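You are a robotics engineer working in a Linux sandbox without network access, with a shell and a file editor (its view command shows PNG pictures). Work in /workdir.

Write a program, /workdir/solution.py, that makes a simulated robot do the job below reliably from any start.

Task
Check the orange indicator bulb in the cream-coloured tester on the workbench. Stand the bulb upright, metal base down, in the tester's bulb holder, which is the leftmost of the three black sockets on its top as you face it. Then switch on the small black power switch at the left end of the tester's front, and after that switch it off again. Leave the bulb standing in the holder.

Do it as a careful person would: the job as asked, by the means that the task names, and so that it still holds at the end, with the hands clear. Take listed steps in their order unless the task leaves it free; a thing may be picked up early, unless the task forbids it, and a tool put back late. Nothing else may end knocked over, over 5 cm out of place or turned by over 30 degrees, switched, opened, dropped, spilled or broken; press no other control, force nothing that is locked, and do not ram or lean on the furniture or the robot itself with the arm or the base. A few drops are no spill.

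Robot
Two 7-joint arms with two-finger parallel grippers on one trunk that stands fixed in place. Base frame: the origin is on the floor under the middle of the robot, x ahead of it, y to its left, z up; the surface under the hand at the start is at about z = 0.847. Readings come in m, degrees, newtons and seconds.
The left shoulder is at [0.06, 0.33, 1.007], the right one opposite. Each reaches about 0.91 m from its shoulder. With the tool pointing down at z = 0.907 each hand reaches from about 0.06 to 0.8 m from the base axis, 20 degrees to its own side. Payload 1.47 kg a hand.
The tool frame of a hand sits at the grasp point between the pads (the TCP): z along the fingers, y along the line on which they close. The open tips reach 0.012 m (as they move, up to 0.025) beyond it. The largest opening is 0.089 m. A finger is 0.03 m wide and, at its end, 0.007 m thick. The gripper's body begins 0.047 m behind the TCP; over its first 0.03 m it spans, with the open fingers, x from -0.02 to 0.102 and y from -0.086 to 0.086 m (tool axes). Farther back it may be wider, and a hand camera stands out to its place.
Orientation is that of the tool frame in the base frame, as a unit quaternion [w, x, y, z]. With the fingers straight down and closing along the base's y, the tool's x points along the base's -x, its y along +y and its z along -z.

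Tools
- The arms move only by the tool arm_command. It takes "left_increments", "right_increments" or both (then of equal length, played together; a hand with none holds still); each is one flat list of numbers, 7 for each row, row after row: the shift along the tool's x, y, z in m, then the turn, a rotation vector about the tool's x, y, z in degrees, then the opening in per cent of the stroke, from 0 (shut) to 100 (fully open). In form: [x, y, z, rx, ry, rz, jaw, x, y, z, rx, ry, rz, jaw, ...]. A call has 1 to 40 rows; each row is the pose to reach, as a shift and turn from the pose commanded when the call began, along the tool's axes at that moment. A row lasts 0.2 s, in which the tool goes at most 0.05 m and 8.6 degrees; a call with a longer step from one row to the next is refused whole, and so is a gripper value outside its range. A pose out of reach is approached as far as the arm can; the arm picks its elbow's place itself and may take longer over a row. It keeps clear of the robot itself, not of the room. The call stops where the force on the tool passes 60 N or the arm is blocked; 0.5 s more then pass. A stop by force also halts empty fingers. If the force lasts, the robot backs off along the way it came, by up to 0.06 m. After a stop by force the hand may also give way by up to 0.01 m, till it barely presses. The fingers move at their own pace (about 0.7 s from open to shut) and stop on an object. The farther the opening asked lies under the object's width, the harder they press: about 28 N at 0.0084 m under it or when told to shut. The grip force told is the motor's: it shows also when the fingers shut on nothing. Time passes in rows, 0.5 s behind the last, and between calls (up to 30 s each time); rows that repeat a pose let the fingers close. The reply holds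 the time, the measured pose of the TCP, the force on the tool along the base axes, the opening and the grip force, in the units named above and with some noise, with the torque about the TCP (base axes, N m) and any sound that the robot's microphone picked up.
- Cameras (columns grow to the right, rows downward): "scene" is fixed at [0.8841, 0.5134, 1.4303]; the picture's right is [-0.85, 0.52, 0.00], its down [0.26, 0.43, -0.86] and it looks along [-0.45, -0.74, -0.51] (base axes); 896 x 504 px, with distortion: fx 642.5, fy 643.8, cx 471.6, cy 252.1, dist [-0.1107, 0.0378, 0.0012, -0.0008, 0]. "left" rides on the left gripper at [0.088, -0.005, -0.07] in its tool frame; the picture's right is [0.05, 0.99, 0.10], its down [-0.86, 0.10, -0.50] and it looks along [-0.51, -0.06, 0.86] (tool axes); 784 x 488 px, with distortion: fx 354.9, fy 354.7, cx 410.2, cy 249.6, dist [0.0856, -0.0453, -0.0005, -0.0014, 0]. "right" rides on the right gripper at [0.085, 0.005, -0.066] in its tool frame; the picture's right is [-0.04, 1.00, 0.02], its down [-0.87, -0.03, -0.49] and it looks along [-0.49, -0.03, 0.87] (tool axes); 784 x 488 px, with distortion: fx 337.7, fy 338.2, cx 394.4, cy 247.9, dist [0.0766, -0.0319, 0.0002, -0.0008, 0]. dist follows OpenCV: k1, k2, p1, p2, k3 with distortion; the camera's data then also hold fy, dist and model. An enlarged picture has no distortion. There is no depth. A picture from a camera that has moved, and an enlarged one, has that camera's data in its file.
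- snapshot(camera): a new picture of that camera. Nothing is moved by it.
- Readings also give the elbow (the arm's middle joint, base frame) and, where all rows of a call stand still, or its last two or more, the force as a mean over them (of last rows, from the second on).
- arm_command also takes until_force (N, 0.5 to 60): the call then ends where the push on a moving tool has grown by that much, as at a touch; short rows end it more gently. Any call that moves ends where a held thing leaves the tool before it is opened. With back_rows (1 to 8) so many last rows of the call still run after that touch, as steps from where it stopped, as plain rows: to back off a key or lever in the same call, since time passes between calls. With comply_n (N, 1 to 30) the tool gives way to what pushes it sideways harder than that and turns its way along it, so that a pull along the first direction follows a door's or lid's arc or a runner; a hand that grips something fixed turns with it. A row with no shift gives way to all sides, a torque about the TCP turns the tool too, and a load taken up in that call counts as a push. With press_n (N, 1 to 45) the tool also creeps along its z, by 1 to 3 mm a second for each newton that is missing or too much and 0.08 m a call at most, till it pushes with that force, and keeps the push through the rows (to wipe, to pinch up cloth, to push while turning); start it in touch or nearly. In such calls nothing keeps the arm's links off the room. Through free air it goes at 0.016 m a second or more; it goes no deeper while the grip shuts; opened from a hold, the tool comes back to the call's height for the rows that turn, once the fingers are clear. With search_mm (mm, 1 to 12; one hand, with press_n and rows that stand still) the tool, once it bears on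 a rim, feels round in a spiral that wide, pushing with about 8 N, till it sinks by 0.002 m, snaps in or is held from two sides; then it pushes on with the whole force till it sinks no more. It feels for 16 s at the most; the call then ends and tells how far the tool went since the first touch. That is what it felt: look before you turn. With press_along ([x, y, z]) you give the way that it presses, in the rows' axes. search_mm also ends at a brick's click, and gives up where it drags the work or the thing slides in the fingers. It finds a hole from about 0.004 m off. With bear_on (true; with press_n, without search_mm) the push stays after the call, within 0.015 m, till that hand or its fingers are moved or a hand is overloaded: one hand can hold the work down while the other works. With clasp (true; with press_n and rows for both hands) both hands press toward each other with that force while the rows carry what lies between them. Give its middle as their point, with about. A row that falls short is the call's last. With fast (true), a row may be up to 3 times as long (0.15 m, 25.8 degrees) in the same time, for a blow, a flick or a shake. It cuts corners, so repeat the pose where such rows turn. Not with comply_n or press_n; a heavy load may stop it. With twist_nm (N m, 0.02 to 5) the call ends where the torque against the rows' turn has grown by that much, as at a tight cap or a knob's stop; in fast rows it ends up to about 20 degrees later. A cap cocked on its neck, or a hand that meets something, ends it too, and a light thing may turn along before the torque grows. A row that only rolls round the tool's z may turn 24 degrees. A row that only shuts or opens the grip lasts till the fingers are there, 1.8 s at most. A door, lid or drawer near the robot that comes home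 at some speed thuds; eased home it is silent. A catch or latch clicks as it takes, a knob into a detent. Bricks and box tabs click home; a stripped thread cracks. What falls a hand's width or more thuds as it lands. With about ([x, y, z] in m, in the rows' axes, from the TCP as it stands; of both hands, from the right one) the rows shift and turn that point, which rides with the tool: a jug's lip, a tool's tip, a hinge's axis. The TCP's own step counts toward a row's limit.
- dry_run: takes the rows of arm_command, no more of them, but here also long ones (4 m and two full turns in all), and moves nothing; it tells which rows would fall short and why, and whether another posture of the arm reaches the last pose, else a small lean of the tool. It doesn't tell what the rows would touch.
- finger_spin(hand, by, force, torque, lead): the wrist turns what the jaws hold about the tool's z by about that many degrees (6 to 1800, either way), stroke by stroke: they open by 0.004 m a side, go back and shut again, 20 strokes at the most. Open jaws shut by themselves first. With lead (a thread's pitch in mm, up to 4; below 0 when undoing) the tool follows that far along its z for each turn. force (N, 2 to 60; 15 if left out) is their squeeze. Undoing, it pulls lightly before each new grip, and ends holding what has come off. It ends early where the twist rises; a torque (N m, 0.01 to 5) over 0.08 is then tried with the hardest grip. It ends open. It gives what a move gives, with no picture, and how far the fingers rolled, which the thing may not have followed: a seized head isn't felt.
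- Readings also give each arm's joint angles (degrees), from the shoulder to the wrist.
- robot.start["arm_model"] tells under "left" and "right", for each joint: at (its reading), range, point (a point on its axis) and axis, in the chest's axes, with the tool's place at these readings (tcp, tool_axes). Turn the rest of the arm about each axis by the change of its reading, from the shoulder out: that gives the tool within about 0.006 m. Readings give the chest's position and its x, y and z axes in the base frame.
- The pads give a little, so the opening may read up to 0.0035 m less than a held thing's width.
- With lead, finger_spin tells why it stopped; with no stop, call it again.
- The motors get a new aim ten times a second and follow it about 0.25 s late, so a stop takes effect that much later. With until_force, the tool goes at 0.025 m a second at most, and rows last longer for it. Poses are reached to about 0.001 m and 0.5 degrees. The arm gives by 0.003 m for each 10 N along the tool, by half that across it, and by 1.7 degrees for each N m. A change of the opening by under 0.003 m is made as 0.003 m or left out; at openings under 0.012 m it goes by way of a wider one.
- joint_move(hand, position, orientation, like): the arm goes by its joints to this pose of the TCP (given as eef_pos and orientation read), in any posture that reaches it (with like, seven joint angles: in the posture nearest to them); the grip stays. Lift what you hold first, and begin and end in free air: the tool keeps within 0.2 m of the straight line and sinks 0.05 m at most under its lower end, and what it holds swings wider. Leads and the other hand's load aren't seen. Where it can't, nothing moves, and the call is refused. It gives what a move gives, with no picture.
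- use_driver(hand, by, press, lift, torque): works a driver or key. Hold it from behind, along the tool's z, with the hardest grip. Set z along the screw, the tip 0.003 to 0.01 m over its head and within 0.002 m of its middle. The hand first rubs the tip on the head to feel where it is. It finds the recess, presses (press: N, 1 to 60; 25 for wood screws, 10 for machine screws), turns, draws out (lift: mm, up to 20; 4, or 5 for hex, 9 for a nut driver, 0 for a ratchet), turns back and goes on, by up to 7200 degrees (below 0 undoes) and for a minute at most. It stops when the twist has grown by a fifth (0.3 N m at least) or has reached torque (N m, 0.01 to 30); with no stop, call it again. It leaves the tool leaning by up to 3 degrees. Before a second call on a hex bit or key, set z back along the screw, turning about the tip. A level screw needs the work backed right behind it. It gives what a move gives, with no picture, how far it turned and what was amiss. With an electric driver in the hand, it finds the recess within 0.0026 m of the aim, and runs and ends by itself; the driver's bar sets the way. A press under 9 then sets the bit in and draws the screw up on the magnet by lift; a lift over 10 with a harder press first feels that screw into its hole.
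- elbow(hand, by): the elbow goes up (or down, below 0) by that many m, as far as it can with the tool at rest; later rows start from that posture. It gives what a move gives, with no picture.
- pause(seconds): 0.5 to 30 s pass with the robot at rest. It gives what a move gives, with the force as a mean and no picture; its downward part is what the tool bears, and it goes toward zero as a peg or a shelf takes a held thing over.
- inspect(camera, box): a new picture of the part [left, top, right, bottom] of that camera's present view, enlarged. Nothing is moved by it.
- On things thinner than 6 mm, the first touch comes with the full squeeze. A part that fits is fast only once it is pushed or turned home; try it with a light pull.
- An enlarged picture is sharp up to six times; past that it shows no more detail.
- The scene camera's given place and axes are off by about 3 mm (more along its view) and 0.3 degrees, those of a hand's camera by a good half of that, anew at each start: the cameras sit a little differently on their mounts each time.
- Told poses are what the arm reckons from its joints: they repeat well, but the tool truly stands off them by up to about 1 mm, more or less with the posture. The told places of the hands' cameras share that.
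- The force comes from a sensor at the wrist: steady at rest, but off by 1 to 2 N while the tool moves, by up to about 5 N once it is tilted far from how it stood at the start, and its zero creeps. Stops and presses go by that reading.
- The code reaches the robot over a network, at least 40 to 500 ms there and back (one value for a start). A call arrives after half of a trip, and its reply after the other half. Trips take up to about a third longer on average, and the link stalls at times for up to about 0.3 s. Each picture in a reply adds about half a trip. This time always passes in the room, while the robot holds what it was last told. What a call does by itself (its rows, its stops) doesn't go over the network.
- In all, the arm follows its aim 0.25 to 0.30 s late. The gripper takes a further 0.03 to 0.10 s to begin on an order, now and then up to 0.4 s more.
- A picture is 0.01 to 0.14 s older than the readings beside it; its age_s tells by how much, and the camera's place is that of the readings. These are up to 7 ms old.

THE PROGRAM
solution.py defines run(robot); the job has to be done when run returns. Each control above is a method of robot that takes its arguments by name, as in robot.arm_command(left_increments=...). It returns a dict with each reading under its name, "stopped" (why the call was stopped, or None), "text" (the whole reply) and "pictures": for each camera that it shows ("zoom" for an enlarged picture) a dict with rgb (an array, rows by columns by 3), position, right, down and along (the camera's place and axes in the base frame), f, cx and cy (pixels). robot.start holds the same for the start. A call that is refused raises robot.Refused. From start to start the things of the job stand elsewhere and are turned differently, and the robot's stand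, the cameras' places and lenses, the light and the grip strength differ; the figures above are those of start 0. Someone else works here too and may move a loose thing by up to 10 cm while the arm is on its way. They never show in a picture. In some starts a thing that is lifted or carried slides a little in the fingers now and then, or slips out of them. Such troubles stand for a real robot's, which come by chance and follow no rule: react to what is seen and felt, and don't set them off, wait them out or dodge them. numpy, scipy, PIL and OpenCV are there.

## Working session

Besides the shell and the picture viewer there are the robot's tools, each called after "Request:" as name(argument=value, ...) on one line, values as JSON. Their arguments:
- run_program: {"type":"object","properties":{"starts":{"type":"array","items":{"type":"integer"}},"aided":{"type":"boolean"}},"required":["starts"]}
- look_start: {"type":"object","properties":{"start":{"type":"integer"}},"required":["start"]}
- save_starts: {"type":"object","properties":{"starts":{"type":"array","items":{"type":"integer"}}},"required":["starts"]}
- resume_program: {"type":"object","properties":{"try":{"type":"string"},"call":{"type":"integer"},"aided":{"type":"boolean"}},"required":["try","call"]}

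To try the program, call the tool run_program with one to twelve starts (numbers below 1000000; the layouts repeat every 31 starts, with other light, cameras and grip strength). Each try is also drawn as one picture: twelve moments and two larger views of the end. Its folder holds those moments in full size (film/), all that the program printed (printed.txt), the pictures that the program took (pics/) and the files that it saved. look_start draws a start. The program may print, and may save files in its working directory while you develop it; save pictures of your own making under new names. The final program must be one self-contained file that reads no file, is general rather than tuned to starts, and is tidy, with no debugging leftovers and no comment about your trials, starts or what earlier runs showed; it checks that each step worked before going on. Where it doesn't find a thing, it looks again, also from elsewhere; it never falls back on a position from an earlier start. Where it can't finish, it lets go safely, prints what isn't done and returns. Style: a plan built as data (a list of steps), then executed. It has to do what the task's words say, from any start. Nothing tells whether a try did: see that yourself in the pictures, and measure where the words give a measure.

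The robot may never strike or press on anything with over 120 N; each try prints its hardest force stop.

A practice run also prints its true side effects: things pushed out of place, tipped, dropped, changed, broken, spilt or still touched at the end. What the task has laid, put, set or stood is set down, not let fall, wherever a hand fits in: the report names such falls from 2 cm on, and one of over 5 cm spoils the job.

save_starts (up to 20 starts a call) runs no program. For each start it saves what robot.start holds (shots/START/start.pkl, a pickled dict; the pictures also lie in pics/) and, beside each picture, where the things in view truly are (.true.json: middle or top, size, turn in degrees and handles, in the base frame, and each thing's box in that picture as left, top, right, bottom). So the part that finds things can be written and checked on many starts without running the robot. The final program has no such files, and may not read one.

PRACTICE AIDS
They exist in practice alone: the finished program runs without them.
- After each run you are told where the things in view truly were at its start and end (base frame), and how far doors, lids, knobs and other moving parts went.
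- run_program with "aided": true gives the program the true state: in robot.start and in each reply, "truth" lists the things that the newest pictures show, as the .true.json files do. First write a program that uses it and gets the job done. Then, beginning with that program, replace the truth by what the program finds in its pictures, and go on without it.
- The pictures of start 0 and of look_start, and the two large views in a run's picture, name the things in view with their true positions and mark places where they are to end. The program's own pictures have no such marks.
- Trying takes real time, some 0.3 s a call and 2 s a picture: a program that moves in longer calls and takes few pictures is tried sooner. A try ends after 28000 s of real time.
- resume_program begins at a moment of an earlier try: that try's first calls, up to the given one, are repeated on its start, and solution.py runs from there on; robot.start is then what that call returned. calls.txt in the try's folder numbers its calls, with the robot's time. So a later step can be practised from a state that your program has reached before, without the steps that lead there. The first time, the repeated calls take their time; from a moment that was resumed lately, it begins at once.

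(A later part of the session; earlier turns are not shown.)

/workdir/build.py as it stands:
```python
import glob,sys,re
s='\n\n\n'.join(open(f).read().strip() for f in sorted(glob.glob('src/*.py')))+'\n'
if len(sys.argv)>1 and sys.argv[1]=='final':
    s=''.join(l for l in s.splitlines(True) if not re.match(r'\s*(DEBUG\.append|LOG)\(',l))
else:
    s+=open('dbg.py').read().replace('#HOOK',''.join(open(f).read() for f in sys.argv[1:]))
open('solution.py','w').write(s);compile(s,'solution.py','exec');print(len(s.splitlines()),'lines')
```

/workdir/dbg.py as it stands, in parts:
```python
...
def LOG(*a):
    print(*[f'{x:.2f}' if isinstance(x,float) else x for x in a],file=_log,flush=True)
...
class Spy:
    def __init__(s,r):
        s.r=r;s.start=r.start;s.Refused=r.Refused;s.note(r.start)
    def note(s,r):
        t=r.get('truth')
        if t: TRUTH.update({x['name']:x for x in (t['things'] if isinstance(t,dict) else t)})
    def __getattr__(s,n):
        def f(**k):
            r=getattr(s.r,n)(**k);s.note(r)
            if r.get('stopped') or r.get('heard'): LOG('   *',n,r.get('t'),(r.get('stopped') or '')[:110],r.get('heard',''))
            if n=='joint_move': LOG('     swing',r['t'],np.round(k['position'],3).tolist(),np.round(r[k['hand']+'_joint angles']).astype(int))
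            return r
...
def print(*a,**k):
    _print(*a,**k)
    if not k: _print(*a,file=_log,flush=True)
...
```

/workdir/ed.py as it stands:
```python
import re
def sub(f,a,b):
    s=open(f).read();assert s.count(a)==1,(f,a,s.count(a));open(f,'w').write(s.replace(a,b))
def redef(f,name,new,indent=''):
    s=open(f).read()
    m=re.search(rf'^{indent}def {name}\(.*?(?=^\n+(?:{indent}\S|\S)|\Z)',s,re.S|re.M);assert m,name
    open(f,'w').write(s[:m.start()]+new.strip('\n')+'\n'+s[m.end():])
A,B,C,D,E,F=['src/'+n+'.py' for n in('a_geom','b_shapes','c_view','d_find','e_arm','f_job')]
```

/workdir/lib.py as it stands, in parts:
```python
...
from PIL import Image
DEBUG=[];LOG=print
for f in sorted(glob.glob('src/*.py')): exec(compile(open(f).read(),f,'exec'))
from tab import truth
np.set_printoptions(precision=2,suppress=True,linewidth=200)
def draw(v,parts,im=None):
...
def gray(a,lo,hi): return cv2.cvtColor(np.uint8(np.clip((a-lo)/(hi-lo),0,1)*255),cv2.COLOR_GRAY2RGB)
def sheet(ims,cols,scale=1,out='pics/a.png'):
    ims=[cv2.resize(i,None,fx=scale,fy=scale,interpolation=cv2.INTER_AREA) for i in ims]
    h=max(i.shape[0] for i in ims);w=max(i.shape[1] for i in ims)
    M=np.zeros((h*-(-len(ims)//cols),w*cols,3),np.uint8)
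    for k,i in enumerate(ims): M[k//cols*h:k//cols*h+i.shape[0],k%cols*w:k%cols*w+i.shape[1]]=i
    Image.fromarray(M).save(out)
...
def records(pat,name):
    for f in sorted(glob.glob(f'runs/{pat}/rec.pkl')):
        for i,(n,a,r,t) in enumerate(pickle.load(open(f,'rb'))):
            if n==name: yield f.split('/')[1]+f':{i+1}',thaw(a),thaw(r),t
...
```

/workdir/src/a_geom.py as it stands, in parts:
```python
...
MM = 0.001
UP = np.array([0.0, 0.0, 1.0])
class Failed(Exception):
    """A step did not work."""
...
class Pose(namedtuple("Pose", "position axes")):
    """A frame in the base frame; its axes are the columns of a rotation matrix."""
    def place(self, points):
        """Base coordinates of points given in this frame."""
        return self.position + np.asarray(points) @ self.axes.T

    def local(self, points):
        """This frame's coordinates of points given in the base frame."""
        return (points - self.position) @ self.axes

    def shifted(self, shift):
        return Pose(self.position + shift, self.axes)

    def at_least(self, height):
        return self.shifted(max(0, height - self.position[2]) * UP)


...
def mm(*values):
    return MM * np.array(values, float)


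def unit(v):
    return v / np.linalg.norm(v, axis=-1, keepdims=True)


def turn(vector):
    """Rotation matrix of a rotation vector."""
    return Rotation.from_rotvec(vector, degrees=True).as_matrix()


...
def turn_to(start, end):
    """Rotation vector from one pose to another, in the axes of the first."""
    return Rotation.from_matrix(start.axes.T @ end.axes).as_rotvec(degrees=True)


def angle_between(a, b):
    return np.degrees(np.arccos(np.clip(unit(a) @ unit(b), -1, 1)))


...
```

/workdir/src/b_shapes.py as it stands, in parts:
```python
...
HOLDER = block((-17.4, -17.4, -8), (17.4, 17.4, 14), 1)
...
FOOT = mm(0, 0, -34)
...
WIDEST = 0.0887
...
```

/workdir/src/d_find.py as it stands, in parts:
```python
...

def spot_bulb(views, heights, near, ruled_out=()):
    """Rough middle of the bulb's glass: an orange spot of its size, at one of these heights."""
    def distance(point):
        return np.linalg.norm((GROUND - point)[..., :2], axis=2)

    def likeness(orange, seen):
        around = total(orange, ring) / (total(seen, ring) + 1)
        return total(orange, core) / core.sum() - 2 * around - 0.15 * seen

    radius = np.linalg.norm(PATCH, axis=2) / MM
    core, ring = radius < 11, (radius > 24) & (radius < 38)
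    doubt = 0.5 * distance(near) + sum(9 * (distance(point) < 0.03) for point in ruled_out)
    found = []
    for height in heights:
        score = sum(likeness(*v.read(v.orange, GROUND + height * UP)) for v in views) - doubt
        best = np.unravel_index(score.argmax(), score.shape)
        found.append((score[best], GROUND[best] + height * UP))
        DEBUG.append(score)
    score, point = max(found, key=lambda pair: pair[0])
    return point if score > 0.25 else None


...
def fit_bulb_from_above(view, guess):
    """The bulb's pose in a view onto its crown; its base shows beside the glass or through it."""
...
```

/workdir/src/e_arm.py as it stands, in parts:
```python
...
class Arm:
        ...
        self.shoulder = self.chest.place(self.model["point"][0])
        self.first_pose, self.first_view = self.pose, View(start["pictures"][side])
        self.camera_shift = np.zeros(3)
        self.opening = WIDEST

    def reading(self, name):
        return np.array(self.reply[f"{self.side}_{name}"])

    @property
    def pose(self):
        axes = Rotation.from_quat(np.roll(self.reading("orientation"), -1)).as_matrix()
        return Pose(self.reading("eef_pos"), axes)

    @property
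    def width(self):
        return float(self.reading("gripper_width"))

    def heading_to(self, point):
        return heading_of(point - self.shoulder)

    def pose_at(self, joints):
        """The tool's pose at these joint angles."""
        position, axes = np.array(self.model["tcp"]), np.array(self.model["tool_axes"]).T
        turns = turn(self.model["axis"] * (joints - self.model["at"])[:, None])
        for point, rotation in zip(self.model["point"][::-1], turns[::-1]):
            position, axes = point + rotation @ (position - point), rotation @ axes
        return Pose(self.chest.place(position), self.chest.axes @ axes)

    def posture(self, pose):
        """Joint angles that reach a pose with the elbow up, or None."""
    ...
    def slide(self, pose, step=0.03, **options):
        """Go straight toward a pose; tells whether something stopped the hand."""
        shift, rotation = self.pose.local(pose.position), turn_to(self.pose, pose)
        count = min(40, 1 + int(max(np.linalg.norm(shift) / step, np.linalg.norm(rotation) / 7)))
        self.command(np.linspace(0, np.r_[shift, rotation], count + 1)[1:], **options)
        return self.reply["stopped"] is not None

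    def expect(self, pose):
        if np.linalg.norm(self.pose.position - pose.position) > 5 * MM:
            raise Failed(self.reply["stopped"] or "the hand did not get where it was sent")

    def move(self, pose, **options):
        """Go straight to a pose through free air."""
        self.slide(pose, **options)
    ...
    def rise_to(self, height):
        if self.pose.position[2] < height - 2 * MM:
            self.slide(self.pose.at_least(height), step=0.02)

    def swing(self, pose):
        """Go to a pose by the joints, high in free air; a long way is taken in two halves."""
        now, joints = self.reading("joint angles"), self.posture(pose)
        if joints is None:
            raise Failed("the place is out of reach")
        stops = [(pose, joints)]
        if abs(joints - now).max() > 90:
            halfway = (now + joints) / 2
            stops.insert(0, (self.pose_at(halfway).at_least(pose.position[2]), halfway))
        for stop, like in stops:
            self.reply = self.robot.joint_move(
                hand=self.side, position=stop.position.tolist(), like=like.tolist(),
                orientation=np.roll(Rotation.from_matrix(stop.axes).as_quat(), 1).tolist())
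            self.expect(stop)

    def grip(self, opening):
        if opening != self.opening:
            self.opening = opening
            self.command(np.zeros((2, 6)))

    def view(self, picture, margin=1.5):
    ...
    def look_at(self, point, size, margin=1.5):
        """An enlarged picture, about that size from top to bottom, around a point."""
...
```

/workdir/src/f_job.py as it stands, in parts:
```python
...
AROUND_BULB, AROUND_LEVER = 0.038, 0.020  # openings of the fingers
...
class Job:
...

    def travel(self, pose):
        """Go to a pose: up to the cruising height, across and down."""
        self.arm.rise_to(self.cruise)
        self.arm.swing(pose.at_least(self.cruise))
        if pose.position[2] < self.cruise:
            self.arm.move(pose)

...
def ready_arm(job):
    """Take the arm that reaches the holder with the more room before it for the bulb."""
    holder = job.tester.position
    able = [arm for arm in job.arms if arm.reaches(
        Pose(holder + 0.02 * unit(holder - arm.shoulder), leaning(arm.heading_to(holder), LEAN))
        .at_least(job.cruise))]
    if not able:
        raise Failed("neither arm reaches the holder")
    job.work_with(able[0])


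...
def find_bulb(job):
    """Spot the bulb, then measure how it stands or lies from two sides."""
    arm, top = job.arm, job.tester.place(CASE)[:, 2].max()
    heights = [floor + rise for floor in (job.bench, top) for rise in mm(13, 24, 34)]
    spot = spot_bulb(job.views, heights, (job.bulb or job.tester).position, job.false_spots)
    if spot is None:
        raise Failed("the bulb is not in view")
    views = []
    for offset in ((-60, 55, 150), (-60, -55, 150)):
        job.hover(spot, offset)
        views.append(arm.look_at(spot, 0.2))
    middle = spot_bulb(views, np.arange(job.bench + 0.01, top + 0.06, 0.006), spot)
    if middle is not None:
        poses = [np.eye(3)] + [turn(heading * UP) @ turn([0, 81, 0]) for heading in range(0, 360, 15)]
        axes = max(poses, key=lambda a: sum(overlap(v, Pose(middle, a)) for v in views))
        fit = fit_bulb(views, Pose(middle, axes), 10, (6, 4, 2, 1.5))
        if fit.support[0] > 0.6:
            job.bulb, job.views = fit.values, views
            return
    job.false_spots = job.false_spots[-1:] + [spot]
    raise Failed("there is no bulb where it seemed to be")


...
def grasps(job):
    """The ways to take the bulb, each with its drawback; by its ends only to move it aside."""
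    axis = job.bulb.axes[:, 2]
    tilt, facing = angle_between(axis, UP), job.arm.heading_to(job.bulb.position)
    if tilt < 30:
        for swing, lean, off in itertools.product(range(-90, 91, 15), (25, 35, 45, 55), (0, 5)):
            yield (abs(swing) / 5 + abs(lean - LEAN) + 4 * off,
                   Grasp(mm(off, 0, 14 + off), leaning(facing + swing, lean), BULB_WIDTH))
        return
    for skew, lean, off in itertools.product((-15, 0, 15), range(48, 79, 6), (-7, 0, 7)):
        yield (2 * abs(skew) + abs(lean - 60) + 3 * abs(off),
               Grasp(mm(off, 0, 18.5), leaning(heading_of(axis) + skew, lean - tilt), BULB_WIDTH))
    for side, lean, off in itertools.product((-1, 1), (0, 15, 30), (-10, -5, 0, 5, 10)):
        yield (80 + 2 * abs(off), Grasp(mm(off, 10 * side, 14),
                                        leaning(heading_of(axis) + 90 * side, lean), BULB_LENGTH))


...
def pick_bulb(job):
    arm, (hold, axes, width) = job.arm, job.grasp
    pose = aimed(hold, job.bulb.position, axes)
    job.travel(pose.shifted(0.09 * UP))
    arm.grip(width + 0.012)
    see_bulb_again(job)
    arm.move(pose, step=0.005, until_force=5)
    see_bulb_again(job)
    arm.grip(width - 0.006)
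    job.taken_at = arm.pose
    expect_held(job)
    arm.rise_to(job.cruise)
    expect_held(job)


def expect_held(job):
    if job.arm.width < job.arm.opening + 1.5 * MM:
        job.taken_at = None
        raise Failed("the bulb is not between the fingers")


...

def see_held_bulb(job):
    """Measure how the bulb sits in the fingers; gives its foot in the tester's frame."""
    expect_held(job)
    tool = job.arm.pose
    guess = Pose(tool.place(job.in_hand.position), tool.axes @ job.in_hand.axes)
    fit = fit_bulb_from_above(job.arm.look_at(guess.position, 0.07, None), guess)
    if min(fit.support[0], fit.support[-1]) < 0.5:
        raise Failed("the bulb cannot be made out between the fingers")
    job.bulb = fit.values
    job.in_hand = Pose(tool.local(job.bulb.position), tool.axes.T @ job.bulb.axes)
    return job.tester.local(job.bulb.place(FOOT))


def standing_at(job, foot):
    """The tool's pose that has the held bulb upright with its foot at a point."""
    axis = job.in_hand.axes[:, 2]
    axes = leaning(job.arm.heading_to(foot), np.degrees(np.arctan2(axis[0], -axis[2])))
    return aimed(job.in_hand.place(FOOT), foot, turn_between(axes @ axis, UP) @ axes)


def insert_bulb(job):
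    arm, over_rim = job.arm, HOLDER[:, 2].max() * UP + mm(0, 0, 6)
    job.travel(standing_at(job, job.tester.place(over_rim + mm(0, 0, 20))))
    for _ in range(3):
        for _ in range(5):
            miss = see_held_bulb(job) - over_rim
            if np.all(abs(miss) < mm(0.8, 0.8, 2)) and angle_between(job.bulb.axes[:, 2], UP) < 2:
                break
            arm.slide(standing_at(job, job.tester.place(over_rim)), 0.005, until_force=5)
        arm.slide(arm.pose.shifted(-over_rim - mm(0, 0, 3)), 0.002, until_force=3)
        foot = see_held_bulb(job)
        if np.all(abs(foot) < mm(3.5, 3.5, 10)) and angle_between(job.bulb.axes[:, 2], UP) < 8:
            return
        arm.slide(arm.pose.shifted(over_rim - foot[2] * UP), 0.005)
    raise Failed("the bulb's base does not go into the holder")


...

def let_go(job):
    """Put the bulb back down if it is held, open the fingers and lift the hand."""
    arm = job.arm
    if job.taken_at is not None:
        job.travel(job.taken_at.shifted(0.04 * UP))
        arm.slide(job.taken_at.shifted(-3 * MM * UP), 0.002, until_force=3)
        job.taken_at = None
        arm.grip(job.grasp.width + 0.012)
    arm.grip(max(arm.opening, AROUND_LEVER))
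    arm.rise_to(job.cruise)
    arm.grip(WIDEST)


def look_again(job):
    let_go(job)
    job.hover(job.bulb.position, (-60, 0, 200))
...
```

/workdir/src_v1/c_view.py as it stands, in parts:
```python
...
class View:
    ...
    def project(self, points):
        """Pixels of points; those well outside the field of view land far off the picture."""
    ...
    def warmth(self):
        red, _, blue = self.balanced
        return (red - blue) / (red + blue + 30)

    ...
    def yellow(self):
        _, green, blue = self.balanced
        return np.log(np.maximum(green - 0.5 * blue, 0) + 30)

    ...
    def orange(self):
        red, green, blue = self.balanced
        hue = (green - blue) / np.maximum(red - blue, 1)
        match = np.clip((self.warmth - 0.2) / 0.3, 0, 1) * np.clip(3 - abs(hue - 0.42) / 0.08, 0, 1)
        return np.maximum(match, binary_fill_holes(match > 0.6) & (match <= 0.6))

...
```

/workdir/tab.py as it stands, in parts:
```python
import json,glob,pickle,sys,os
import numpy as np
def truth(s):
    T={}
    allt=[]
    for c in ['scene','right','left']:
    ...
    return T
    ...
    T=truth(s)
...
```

```bash
cd /workdir && cat > t13.py <<'E'
from lib import *
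ims=[]
for tag,a,r,t in records('018_start6','spot_bulb'):
    if len(a)<4: continue
    c=np.array(t['indicator bulb']['centre']);print(tag,r,c)
    if tag.endswith(':20'):
        for v in a[0]:
            x,y=v.project(c).astype(int);sl=np.s_[max(y-40,0):y+40,max(x-40,0):x+40]
            R,G,B=v.balanced;hue=(G-B)/np.maximum(R-B,1)
            ims+=[v.rgb[sl],gray(v.orange[sl],0,1),gray(v.warmth[sl],0,1),gray(hue[sl],0,1)]
            print(hue[y-12:y+12:2,x].round(2),v.warmth[y-12:y+12:2,x].round(2))
sheet(ims,4,3)
E
python t13.py
```

```text
018_start6:6 [ 0.29 -0.11  0.88] [ 0.29 -0.12  0.87]
018_start6:11 [0.46 0.02 0.87] [0.45 0.03 0.86]
018_start6:14 [ 0.48 -0.04  0.94] [0.45 0.03 0.86]
018_start6:20 [ 0.49 -0.06  0.97] [0.45 0.02 0.86]
[0.61 0.33 0.33 0.45 0.48 0.47 0.45 0.46 0.47 0.45 0.39 0.4 ] [0.13 0.13 0.21 0.53 0.63 0.6  0.54 0.6  0.68 0.62 0.36 0.1 ]
[0.45 0.49 0.51 0.53 0.53 0.49 0.45 0.42 0.39 0.43 0.63 0.71] [0.67 0.51 0.38 0.61 0.67 0.68 0.68 0.63 0.54 0.42 0.3  0.27]
018_start6:26 [ 0.49 -0.04  0.94] [0.45 0.02 0.86]
```

View /workdir/pics/a.png

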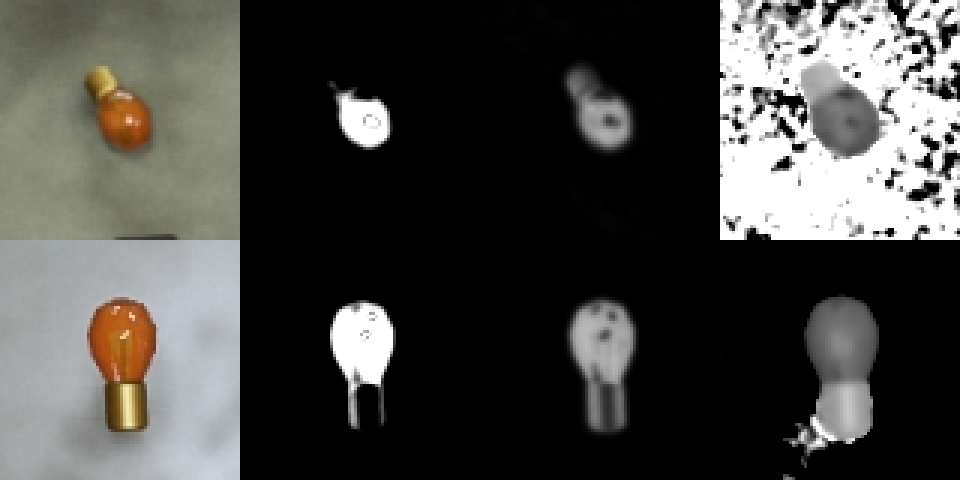

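```bash
cd /workdir && cat > t14.py <<'E'
import lib
from lib import *
R=list(records('018_*','fit_bulb_from_above'))+list(records('013_start9','fit_bulb_from_above'))[:1]+list(records('016_*','fit_bulb_from_above'))[::3]
def y0(v,k): _,g,b=v.balanced;return np.log(np.maximum(g-k*b,0)+30)
def y1(v):
    r,g,b=v.balanced;y=y0(v,0.5)
    return cv2.morphologyEx(y,cv2.MORPH_OPEN,cv2.getStructuringElement(cv2.MORPH_ELLIPSE,(21,21)))
def y2(v):
    r,g,b=v.balanced;return np.log(cv2.medianBlur(np.uint8(np.clip(g-0.6*b,0,255)),15)+30.)
def y3(v):
    r,g,b=v.balanced;return 2.5*cv2.medianBlur(np.uint8(np.clip((g-b)/np.maximum(r-b,1),0,1)*255),11)/255.
for name,fn in(('0.5',lambda v:y0(v,.5)),('0.65',lambda v:y0(v,.65)),('open',y1),('median',y2),('hue',y3)):
    o='';E=[]
    for tag,a,r,t in R:
        a[0].__dict__['yellow']=fn(a[0]);f=fit_bulb_from_above(*a);b=t['indicator bulb']
        e=np.linalg.norm((f.values.place(mm(0,0,-10))-b['centre'])[:2])/MM
        o+=f" {angle_between(f.values.axes[:,2],UP):.0f}/{b['tilt']}:{f.support[-1]*100:.0f}{'b' if len(f.support)==2 else ''}";E.append(e)
    print(name,np.mean(E).round(2),o)
E
python t14.py; for s in 7 12; do grep -E "grasp|costs|above" runs/018_start$s/log.txt | cut -c1-140; done
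```

```text
0.5 0.98  3/3:96 0/0:96 0/0:96 5/4:93 9/1:46 5/4:96 0/0:97 0/0:97 0/0:97 2/2:100b 1/1:100b 2/0:100b 1/0:87b 0/1:100 1/1:100 0/0:100 0/1:100 0/1:100 1/1:100 0/0:100 0/0:100 0/0:100 0/1:97 0/1:100 0/0:100 1/0:100
0.65 0.94  3/3:63b 0/0:99 0/0:99 5/4:97 2/1:99 5/4:73b 0/0:70b 0/0:97 0/0:97 2/2:100b 1/1:100b 2/0:100b 1/0:87b 0/1:100 1/1:100 0/0:100 0/1:100 0/1:100 1/1:100 0/0:100 0/0:100 0/0:100 0/1:100 0/1:100 0/0:100 1/0:100
open 0.99  3/3:63b 0/0:57b 0/0:88 8/4:44 2/1:86 5/4:73b 0/0:70b 0/0:70b 0/0:90 2/2:100b 1/1:100b 2/0:100b 1/0:87b 0/1:100 1/1:100 0/0:100 0/1:100 0/1:93 1/1:100 0/0:100 0/0:100 0/0:100 0/1:100 0/1:100 0/0:100 1/0:100
median 0.98  3/3:93 0/0:92 0/0:92 8/4:50 2/1:99 5/4:92 0/0:94 0/0:94 0/0:94 2/2:100b 1/1:100b 2/0:100b 1/0:87b 0/1:100 1/1:100 0/0:100 0/1:100 0/1:99 1/1:100 0/0:100 0/0:100 0/0:100 0/1:100 0/1:100 0/0:93 1/0:100
hue 1.83  3/3:94 0/0:97 1/0:97 67/4:50 65/1:75 5/4:73b 0/0:70b 0/0:70b 57/0:75 2/2:100b 1/1:100b 2/0:100b 1/0:87b 0/1:96 1/1:96 0/0:94 0/1:97 0/1:97 1/1:100 0/0:96 0/0:99 0/0:92 0/1:97 0/1:96 0/0:97 1/0:97
choose_grasp 64.50
   costs [np.float64(0.0)]
grasp 0.00 [ 0.  0. 14.] 0.03 swing 0.00 lean 45.00
choose_grasp 113.10
   costs [np.float64(0.0), np.float64(80.0)]
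grasp 0.00 [ 0.   0.  18.5] 0.03 swing -30.16 lean -8.73
   fit_bulb_from_above foot [ 0.5 -1.1 40.7] tilt 1.83 [92. 94.] w 24.10 err [0.1 1.7 0.9] 2
   fit_bulb_from_above foot [ 0.   0.1 20.8] tilt 1.03 [85. 94.] w 24.10 err [-0.7  2.   2. ] 1
   fit_bulb_from_above foot [0.3 0.2 2.1] tilt 2.02 [ 95. 100.] w 24.10 err [-1.8  1.9  2.3] 0
choose_grasp 93.60
   costs [np.float64(0.0)]
grasp 0.00 [ 0.  0. 14.] 0.03 swing 0.00 lean 45.00
choose_grasp 141.10
   costs [np.float64(0.0), np.float64(122.0)]
grasp 0.00 [ 0.   0.  18.5] 0.03 swing 34.10 lean -19.87
   fit_bulb_from_above foot [-0.8  1.3 38.7] tilt 3.02 [95. 53. 96.] w 24.10 err [ 0.5  0.7 -1.7] 3
   fit_bulb_from_above foot [ 0.5 -0.6 20.6] tilt 0.27 [98. 60. 96.] w 24.10 err [ 0.5  0.2 -1.7] 0
   fit_bulb_from_above foot [ 0.9 -0.6  0.1] tilt 0.52 [98. 53. 96.] w 24.10 err [ 0.8  0.2 -1.2] 0
```

```bash
cd /workdir && python - <<'EOF'
from ed import *
sub(C,'green - 0.5 * blue','green - 0.65 * blue')
redef(E,'swing','''
    def swing(self, pose):
        """Go to a pose high in free air: by the joints, a long way in halves, or else straight."""
        now, joints = self.reading("joint angles"), self.posture(pose)
        if joints is None:
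            raise Failed("the place is out of reach")
        stops = [(pose, joints)]
        if abs(joints - now).max() > 90:
            halfway = (now + joints) / 2
            stops.insert(0, (self.pose_at(halfway).at_least(pose.position[2]), halfway))
        for stop, like in stops:
            try:
                self.reply = self.robot.joint_move(
                    hand=self.side, position=stop.position.tolist(), like=like.tolist(),
                    orientation=np.roll(Rotation.from_matrix(stop.axes).as_quat(), 1).tolist())
            except self.robot.Refused:
                LOG("     refused", like)
                self.slide(stop)
        self.expect(pose)
''','    ')
redef(E,'expect','''
    def expect(self, pose):
        misses = self.pose.position - pose.position, turn_to(self.pose, pose)
        if np.any(np.linalg.norm(misses, axis=1) > (5 * MM, 3)):
            raise Failed(self.reply["stopped"] or "the hand did not get where it was sent")
''','    ')
sub(D,'sum(9 * (distance(point) < 0.03) for point in ruled_out)','sum(0.6 * (distance(point) < 0.03) for point in doubted)')
sub(D,'near, ruled_out=()','near, doubted=()')
sub(F,'''    if spot is None:
        raise Failed("the bulb is not in view")''','''    if spot is None:
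        job.false_spots = job.false_spots[1:]
        raise Failed("the bulb is not in view")''')
sub(F,'''            job.bulb, job.views = fit.values, views
''','''            job.bulb, job.views, job.false_spots = fit.values, views, []
''')
sub(F,'job.false_spots = job.false_spots[-1:] + [spot]','job.false_spots.append(spot)')
sub(F,'''        poses = [np.eye(3)] + [turn(heading * UP) @ turn([0, 81, 0]) for heading in range(0, 360, 15)]
''','''        poses = [turn(heading * UP) @ turn([0, tilt, 0])
                 for tilt in (0, 45, 82, 110) for heading in range(0, 360, 15)]
''')
sub(F,'''    def travel(self, pose):''','''    @property
    def holds_bulb(self):
        return self.taken_at is not None and self.arm.width > self.arm.opening + 1.5 * MM

    def travel(self, pose):''')
redef(F,'expect_held','''
def expect_held(job):
    if not job.holds_bulb:
        raise Failed("the bulb is not between the fingers")
''')
redef(F,'see_held_bulb','''
def see_held_bulb(job):
    """Measure how the bulb sits in the fingers; gives its foot in the tester's frame."""
    expect_held(job)
    tool = job.arm.pose
    guess = Pose(tool.place(job.in_hand.position), tool.axes @ job.in_hand.axes)
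    fit = fit_bulb_from_above(job.arm.look_at(guess.position, 0.07, None), guess)
    if fit.support[0] < 0.5:
        raise Failed("the bulb cannot be made out between the fingers")
    job.bulb = fit.values if fit.support[-1] > 0.55 else Pose(fit.values.position, guess.axes)
    job.in_hand = Pose(tool.local(job.bulb.position), tool.axes.T @ job.bulb.axes)
    return job.tester.local(job.bulb.place(FOOT))
''')
redef(F,'insert_bulb','''
def line_up(job, aim):
    """Bring the held bulb upright with its foot at a point of the tester's frame."""
    for _ in range(5):
        miss = see_held_bulb(job) - aim
        if np.all(abs(miss) < mm(0.8, 0.8, 2)) and tilt_of(job.bulb) < 2:
            return
        job.arm.slide(standing_at(job, job.tester.place(aim)), 0.005, until_force=5)


def insert_bulb(job):
    """Lower the bulb till it bears; if that is on the holder's rim, try a little to one side."""
    arm, over_rim = job.arm, HOLDER[:, 2].max() * UP + mm(0, 0, 6)
    job.travel(standing_at(job, job.tester.place(over_rim + mm(0, 0, 20))))
    for aside in ((0, 0), (0, 0), (2.5, 0), (-2.5, 0), (0, 2.5), (0, -2.5)):
        line_up(job, over_rim + mm(*aside, 0))
        arm.slide(arm.pose.shifted(-over_rim - mm(0, 0, 3)), 0.002, until_force=3)
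        foot = see_held_bulb(job)
        if np.all(abs(foot) < mm(5, 5, 10)) and tilt_of(job.bulb) < 10:
            return
        arm.slide(arm.pose.shifted(over_rim - foot[2] * UP), 0.005)
    raise Failed("the bulb's base does not go into the holder")
''')
sub(A,'''def angle_between(a, b):
    return np.degrees(np.arccos(np.clip(unit(a) @ unit(b), -1, 1)))
''','''def tilt_of(pose):
    return np.degrees(np.arccos(np.clip(pose.axes[2, 2], -1, 1)))
''')
sub(F,'angle_between(axis, UP), job','tilt_of(job.bulb), job')
redef(F,'let_go','''
def let_go(job):
    """Put the bulb back down if it is held, open the fingers and lift the hand."""
    arm = job.arm
    if job.holds_bulb:
        with contextlib.suppress(Failed):
            job.travel(job.taken_at.shifted(0.04 * UP))
        drop = arm.pose.position[2] - job.taken_at.position[2] + 8 * MM
        arm.slide(arm.pose.shifted(-drop * UP), 0.002, until_force=3)
        arm.grip(job.grasp.width + 0.012)
    job.taken_at = None
    arm.grip(max(arm.opening, AROUND_LEVER))
    arm.rise_to(job.cruise)
    arm.grip(WIDEST)
''')
sub(F,'''    """Take the arm that reaches the holder with the more room before it for the bulb."""''','''    """Take the first arm that reaches over the holder."""''')
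sub('dbg.py','DEBUG=[]','DEBUG=[]\ndef angle_between(a,b): return np.degrees(np.arccos(np.clip(unit(a)@unit(b),-1,1)))')
sub('lib.py','from tab import truth','from tab import truth\ndef angle_between(a,b): return np.degrees(np.arccos(np.clip(unit(a)@unit(b),-1,1)))')
sub('dbg.py','s.note(r.start)\n','''s.note(r.start)
        if 'scene' not in s.start['pictures'] or 'left' not in s.start['pictures']:
            s.start=dict(s.start,pictures={c:s.snapshot(camera=c)['pictures'][c] for c in('scene','left','right')})
''')
EOF
python build.py
```

```text
1095 lines
```

Request:
resume_program(try="013_start1", call=27, aided=true)

```text
start 1: the program ran to its end; ended at 217 s after 106 calls; force stops 0; side effects: none; picture: runs/022_start1/film.png
truly, at the start (base frame, m): indicator bulb middle [0.507, -0.121, 0.866], turned -93.0 degrees; bulb holder top [0.745, 0.084, 0.93], turned -94.0 degrees; tester power switch middle [0.663, 0.105, 0.889], turned to 0.0 degrees (shut 0.0, open 50.0); relay middle [0.557, -0.094, 0.857], turned -45.0 degrees; relay middle [0.614, -0.135, 0.857], turned -141.0 degrees; injector tester bleed valve middle [0.599, -0.261, 0.874], turned to 90.0 degrees (shut 0.0, open 90.0); continuity test button middle [0.653, -0.099, 0.877], slid to -0.0 (shut 0.0, open 0.006); diesel injector middle [0.573, -0.272, 0.854], turned -4.0 degrees; scorched fuse middle [0.58, 0.04, 0.845], turned 52.0 degrees; tail light bulb middle [0.611, 0.129, 0.866], turned -58.0 degrees; fuse middle [0.65, 0.062, 0.845], turned 127.0 degrees; main bench second drawer middle [0.434, -0.004, 0.71], slid to 0.0 (shut 0.0, open 0.34); tail light bulb middle [0.611, 0.179, 0.866], turned -75.0 degrees; diesel injector middle [0.564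, -0.401, 0.854], turned -4.0 degrees; injector tester lever middle [0.681, -0.424, 1.064], turned to -0.0 degrees (shut 0.0, open 35.0)
truly, at the end (base frame, m): indicator bulb middle [0.747, 0.085, 0.954], turned -171.0 degrees; bulb holder top [0.745, 0.084, 0.93], turned -94.0 degrees; tester power switch middle [0.663, 0.105, 0.888], turned to 0.0 degrees (shut 0.0, open 50.0); continuity test button middle [0.653, -0.099, 0.877], slid to -0.0 (shut 0.0, open 0.006); relay middle [0.557, -0.094, 0.857], turned -45.0 degrees; scorched fuse middle [0.58, 0.04, 0.845], turned 52.0 degrees; relay middle [0.614, -0.135, 0.857], turned -141.0 degrees; tail light bulb middle [0.611, 0.129, 0.866], turned -58.0 degrees; fuse middle [0.65, 0.062, 0.845], turned 127.0 degrees; tail light bulb middle [0.611, 0.179, 0.866], turned -75.0 degrees; injector tester bleed valve middle [0.599, -0.261, 0.874], turned to 90.0 degrees (shut 0.0, open 90.0); chamber pressure dial middle [0.674, 0.25, 0.89], turned to 0.0 degrees (shut 0.0, open 180.0); diesel injector middle [0.573, -0.272, 0.854], turned -4.0 degrees; injector tester lever middle [0.681, -0.424, 1.064], turned to -0.0 degrees (shut 0.0, open 35.0)
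truly, parts that move: tester power switch turns from 0 (shut) to 50 (open) degrees: 0 at the start, 0 to 50 on the way, 0 at the end; injector tester bleed valve turns from 0 (shut) to 90 (open) degrees: 90 at the start, 90 to 90 on the way, 90 at the end; continuity test button slides from 0 (shut) to 6 (open) mm: -0 at the start, -0 to -0 on the way, -0 at the end; main bench second drawer slides from 0 (shut) to 340 (open) mm: 0 at the start, 0 to 0 on the way, 0 at the end; injector tester lever turns from 0 (shut) to 35 (open) degrees: -0 at the start, -0 to -0 on the way, -0 at the end; chamber pressure dial turns from 0 (shut) to 180 (open) degrees: 0 at the start, 0 to 0 on the way, 0 at the end; spark test button slides from 0 (shut) to 6 (open) mm: -0 at the start, -0 to -0 on the way, -0 at the end; radiator cap tester bleed valve turns from 0 (shut) to 90 (open) degrees: 90 at the start, 90 to 90 on the way, 90 at the end
Could not choose a grasp: this arm has no way to take the bulb
Done: the bulb stands in the holder; the tester was switched on and off.
```

```bash
cd /workdir && grep -v throw runs/022_start1/log.txt | cut -c1-135 | head -90
```

```text
find_tester 0
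   spot_tester [750.  85. 935.]
ready_arm 0
     swing 52.00 [0.5, 0.0, 1.127] [ 36 -15   1 127   1  23   0]
align_camera 52.00
   fit_camera [-1.7 -1.8 -0.1] 97.00
measure_tester 52.00
     swing 54.70 [0.642, 0.049, 1.085] [ 26   5   0 112 -14  19  18]
   fit_tester [746.2  83.8 931. ] -3.70 89.00 err [ 1.2 -0.2  1. ] -4.00
     swing 56.60 [0.702, 0.11, 1.043] [ 16  14   3 108   0  14  -1]
   fit_tester [746.2  84.  930.7] -3.78 78.00 err [ 1.2 -0.   0.7] -4.00
   fit_tester [745.8  84.  930.6] -3.60 81.00 err [0.8 0.  0.6] -4.00
find_bulb 58.60
   spot_bulb [ 560.  -135.   855.6]
     swing 63.30 [0.554, -0.054, 1.043] [ 37   4   1 121  14  11 -17]
     swing 68.40 [0.479, -0.134, 1.043] [ 48   4   0 120 -17  11  20]
   spot_bulb [ 560.  -135.   858.6]
   fit_bulb foot [-144.2 -245.1  -81.1] tilt 82.74 [99. 91.] w 88.80 err [ 0.  -0.4  0.5] 83
choose_grasp 69.60
   costs [np.float64(180.0), np.float64(228.0)]
Could not choose a grasp: this arm has no way to take the bulb
change_arms 69.60
     swing 80.50 [0.497, -0.36, 1.205] [ 26 -28 -21 112 -15  68 -56]
     swing 83.40 [0.5, 0.0, 1.123] [ 34 -15   3 128   2  22  -2]
align_camera 83.40
   fit_camera [ 3.5  1.8 -4. ] 79.00
measure_tester 83.40
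     swing 86.30 [0.705, -0.022, 1.081] [ 26  18  -1  95  12  22 -15]
   fit_tester [745.8  84.  929.7] -4.35 43.00 err [ 0.8 -0.  -0.3] -4.00
     swing 88.80 [0.698, 0.067, 1.042] [32 27  0 89 -1 19  2]
   fit_tester [745.9  83.9 930.4] -4.55 61.00 err [ 0.9 -0.1  0.4] -4.00
   fit_tester [745.3  84.  929.1] -3.99 39.00 err [ 0.3  0.  -0.9] -4.00
find_bulb 90.70
   spot_bulb [ 555.  -135.   854.1]
     swing 95.70 [0.479, -0.106, 1.041] [ 25 -25   3 150 -17  11  21]
     swing 101.10 [0.519, -0.208, 1.041] [ 17 -25  -1 149  19  12 -24]
   spot_bulb [ 555.  -135.   857.1]
   fit_bulb foot [-142.5 -246.   -80.9] tilt 79.16 [99. 98.] w 88.80 err [-0.3 -0.5  0.7] 83
choose_grasp 102.20
   costs [np.float64(144.0), np.float64(240.0)]
grasp 81.29 [ 7.   0.  18.5] 0.03 swing 113.07 lean -7.16
pick_bulb 102.20
     swing 107.50 [0.561, -0.138, 1.041] [  22    9    2   95   -8   74 -108]
   fit_bulb foot [-143.5 -244.4  -78.4] tilt 77.98 [100. 100.] w 38.40 err [-0.9  1.4  3.7] 83
   fit_bulb foot [-145.  -243.7  -77.7] tilt 80.61 [ 95. 100.] w 38.40 err [-2.4  2.5  3.3] 83
check_hold 119.70
insert_bulb 119.70
     swing 122.10 [0.716, -0.041, 1.041] [ 24  22   1  92 -16  27 -36]
     swing 124.50 [0.728, 0.074, 1.041] [ 27  37  -2  93 -26 -24  37]
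   fit_bulb_from_above foot [-2.6  0.4 40.8] tilt 6.33 [ 98. 100.] w 24.30 err [-0.8 -0.4 -0.2] 6
   fit_bulb_from_above foot [-0.6 -0.4 20.8] tilt 0.09 [100. 100.] w 24.30 err [-1.4 -0.3  0.9] 0
   * arm_command 131.30 stopped in row 11 (right hand): the force on the tool changed by as much as was asked; the commanded pose now  
   fit_bulb_from_above foot [-0.4 -0.7  7.9] tilt 1.49 [93. 91.] w 24.30 err [-1.6 -1.1  1. ] 0
release_bulb 131.30
check_bulb 135.10
     swing 138.20 [0.737, 0.079, 1.041] [30 36  1 75 -1 23  0]
   fit_bulb foot [0.8 0.8 4. ] tilt 0.05 [100.] w 38.10 err [-0.9 -0.2  3.1] 0
switch_on 139.30
     swing 144.40 [0.644, 0.103, 1.041] [ 39  45   5  46 -20  74  49]
   * arm_command 152.10  click
     swing 156.70 [0.573, -0.009, 1.041] [ 33   6   5 108 -35  44  63]
   fit_lever -24.74 94.00 50.00
switch_off 158.10
     swing 164.20 [0.644, 0.106, 1.041] [ 39  35   7  66 -32  60  60]
   lift [ 4.1  3.9 -7.2]
     swing 181.60 [0.573, -0.009, 1.041] [ 33   7   5 107 -34  44  63]
   fit_lever -7.28 90.00 33.10
     swing 187.80 [0.644, 0.106, 1.041] [ 39  36   7  65 -33  60  59]
   lift [ -0.2   2.  -12.2]
   * arm_command 200.00  click
     swing 205.10 [0.573, -0.009, 1.041] [ 34   7   4 107 -34  44  63]
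   fit_lever 26.50 96.00 0.00
check_bulb 206.40
     swing 210.90 [0.737, 0.079, 1.041] [30 36  1 75 -1 24  0]
   fit_bulb foot [0.8 0.7 3.9] tilt 0.03 [100.] w 38.10 err [-0.8 -0.3  3. ] 0
withdraw 213.20
     swing 216.50 [0.574, -0.019, 1.129] [ 30  -5   2 117   0  24   0]
Done: the bulb stands in the holder; the tester was switched on and off.
```

```bash
cd /workdir && ls && wc -l src/*.py && cat build.py ed.py && cat src/a_geom.py src/b_shapes.py
```

```text
body.py
build.py
cal1.py
cal2.py
cal8.pkl
dbg.py
dev.py
ed.py
extra.py
h1.py
h2.py
h3.py
h4.py
h5.py
h6.py
head.py
lg.sh
lib.py
m1.py
m2.py
mont.py
o.txt
pics
runs
shots
solution.py
src
src_v1
start0
sw.sh
t1.py
t10.py
t11.py
t12.py
t13.py
t14.py
t2.py
t3.py
t4.py
t5.py
t6.py
t7.py
t8.py
t9.py
tab.py
tab2.py
  113 src/a_geom.py
   51 src/b_shapes.py
  168 src/c_view.py
  133 src/d_find.py
  128 src/e_arm.py
  423 src/f_job.py
 1016 total
import glob,sys,re
s='\n\n\n'.join(open(f).read().strip() for f in sorted(glob.glob('src/*.py')))+'\n'
if len(sys.argv)>1 and sys.argv[1]=='final':
    s=''.join(l for l in s.splitlines(True) if not re.match(r'\s*(DEBUG\.append|LOG)\(',l))
else:
    s+=open('dbg.py').read().replace('#HOOK',''.join(open(f).read() for f in sys.argv[1:]))
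open('solution.py','w').write(s);compile(s,'solution.py','exec');print(len(s.splitlines()),'lines')
import re
def sub(f,a,b):
    s=open(f).read();assert s.count(a)==1,(f,a,s.count(a));open(f,'w').write(s.replace(a,b))
def redef(f,name,new,indent=''):
    s=open(f).read()
    m=re.search(rf'^{indent}def {name}\(.*?(?=^\n+(?:{indent}\S|\S)|\Z)',s,re.S|re.M);assert m,name
    open(f,'w').write(s[:m.start()]+new.strip('\n')+'\n'+s[m.end():])
A,B,C,D,E,F=['src/'+n+'.py' for n in('a_geom','b_shapes','c_view','d_find','e_arm','f_job')]
"""Check the orange indicator bulb in the cream-coloured tester.

One arm does the job while the other is parked.  Its camera measures the
tester, the switch and the bulb by fitting their outlines.  The job itself is
the list PLAN at the end of this file.  Lengths are in m, angles in degrees.
"""
import contextlib
import itertools
from collections import namedtuple
from functools import cached_property, partial

import cv2
import numpy as np
from scipy.ndimage import binary_fill_holes, map_coordinates, uniform_filter1d
from scipy.optimize import least_squares
from scipy.spatial.transform import Rotation

MM = 0.001
UP = np.array([0.0, 0.0, 1.0])


class Failed(Exception):
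    """A step did not work."""


# ---------------------------------------------------------------- geometry

class Pose(namedtuple("Pose", "position axes")):
    """A frame in the base frame; its axes are the columns of a rotation matrix."""

    def place(self, points):
        """Base coordinates of points given in this frame."""
        return self.position + np.asarray(points) @ self.axes.T

    def local(self, points):
        """This frame's coordinates of points given in the base frame."""
        return (points - self.position) @ self.axes

    def shifted(self, shift):
        return Pose(self.position + shift, self.axes)

    def at_least(self, height):
        return self.shifted(max(0, height - self.position[2]) * UP)


def aimed(point, target, axes):
    """The pose with these axes that has one of its own points at a target."""
    return Pose(target - axes @ point, axes)


def mm(*values):
    return MM * np.array(values, float)


def unit(v):
    return v / np.linalg.norm(v, axis=-1, keepdims=True)


def turn(vector):
    """Rotation matrix of a rotation vector."""
    return Rotation.from_rotvec(vector, degrees=True).as_matrix()


def turn_between(a, b):
    """The shortest rotation that takes direction a to direction b."""
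    return Rotation.align_vectors(b, a)[0].as_matrix()


def turn_to(start, end):
    """Rotation vector from one pose to another, in the axes of the first."""
    return Rotation.from_matrix(start.axes.T @ end.axes).as_rotvec(degrees=True)


def tilt_of(pose):
    return np.degrees(np.arccos(np.clip(pose.axes[2, 2], -1, 1)))


def heading_of(v):
    return np.degrees(np.arctan2(v[1], v[0]))


def leaning(heading, lean):
    """Tool axes with the fingers swung from straight down toward a heading, camera on top."""
    return turn(heading * UP) @ turn([0, -lean, 0]) @ np.diag([1.0, -1.0, -1.0])


def block(low, high, bevel=0.0):
    """Corners of a box with bevelled edges, given in mm."""
    low, high = np.array(low, float), np.array(high, float)
    signs = np.array(list(itertools.product((-1, 1), repeat=3)))
    insets = bevel * (1 - np.eye(3))
    return MM * np.vstack([(low + high) / 2 + signs * ((high - low) / 2 - i) for i in insets])


def lathe(profile):
    """Points on a round body about z, given as (radius, height) pairs in mm."""
    a = np.linspace(0, 2 * np.pi, 32, endpoint=False)
    return MM * np.vstack([np.c_[r * np.cos(a), r * np.sin(a), np.full(32, z)] for r, z in profile])


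def within(body, points, margin):
    """Which points lie in a body's bounding box, grown by a margin."""
    size = points.shape[-1]
    return np.all((points > body.min(0)[:size] - margin) & (points < body.max(0)[:size] + margin), -1)


def filled(bodies):
    """Points about 6 mm apart that fill the bodies' bounding boxes."""
    def grid(low, high):
        lines = [np.linspace(a, b, 2 + int((b - a) / 0.006)) for a, b in zip(low, high)]
        return np.stack(np.meshgrid(*lines), -1).reshape(-1, 3)

    return np.vstack([grid(body.min(0), body.max(0)) for body in bodies])
# ---------------------------------------------------------------- shapes

BENCH_GUESS = 0.847  # where the search for the bench's height begins

# The tester: origin on the floor of the bulb holder, x to its back, y to its left.
CASE = block((-70, -230, -88), (110, 50, -7))
HOLDER = block((-17.4, -17.4, -8), (17.4, 17.4, 14), 1)
SOCKETS = [HOLDER,
           block((-12.8, -109.8, -8), (12.8, -70.2, 8), 1),
           block((-25.3, -205.3, -8), (25.3, -154.7, 7), 1)]
CONTROLS = [block((-102, 3, -88), (-70, 27, -28)), block((-92, -208, -88), (-70, -172, -35))]
NEIGHBOURS = [block((-90, 80, -88), (200, 700, 80)),  # the equipment on either side of it
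              block((-90, -700, -88), (200, -280, 200)),
              block((-170, -540, 100), (-90, -485, 220))]
PIVOT = mm(-70, 15, -48)
LEVER = block((-28, -7, -4), (-2, 7, 4), 1.5)  # level, from the pivot
LEVER_OFF, LEVER_ON = 25.0, -25.0  # its angles over the level

# The bulb: origin in the middle of the glass at its widest, z from the base to the crown.
GLASS = lathe([(6.7, -16), (11.2, -7.5), (12.9, 0.5), (9, 11), (0, 14)])
BASE = lathe([(7.4, -34), (7.4, -16)])
BASE_TOP = lathe([(6, -16)])  # shines through the glass
FOOT = mm(0, 0, -34)
BULB_WIDTH, BULB_LENGTH = 0.026, 0.048

# The hand behind the fingers, in the tool frame: knuckles, camera, motor box and body.
HAND = [block((-20, -72, -77), (20, 72, -40)),
        block((60, -25, -85), (102, 25, -52)),
        block((-52, -25, -120), (-28, 25, -78)),
        block((-35, -45, -220), (35, 45, -78))]
WIDEST = 0.0887


def finger_reach(opening):
    """How far the fingertips lie beyond the TCP; they swing on links as they open."""
    return np.sqrt((55 * MM) ** 2 - (opening / 2 - 9 * MM) ** 2) - 30 * MM


def fingers(opening, margin=0.0):
    """The two pads and the plates behind them in the tool frame, grown by a margin in mm."""
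    inner, tip = opening / 2 / MM + 1, finger_reach(opening) / MM
    arc = np.radians(np.arange(0, 360, 30))
    rounding = (4 + margin) * np.c_[np.cos(arc), 0 * arc, np.sin(arc)]
    core = itertools.product((-12.1, 12.1), (inner - margin, inner + 6.2 + margin),
                             (tip - 36, tip - 4))
    pad = MM * np.vstack([corner + rounding for corner in core])
    plate = block((-8.5 - margin, inner + 6, tip - 50),
                  (8.5 + margin, inner + 13 + margin, tip - 4 + margin), 2)
    return [part * [1, side, 1] for part in (pad, plate) for side in (1, -1)]
```

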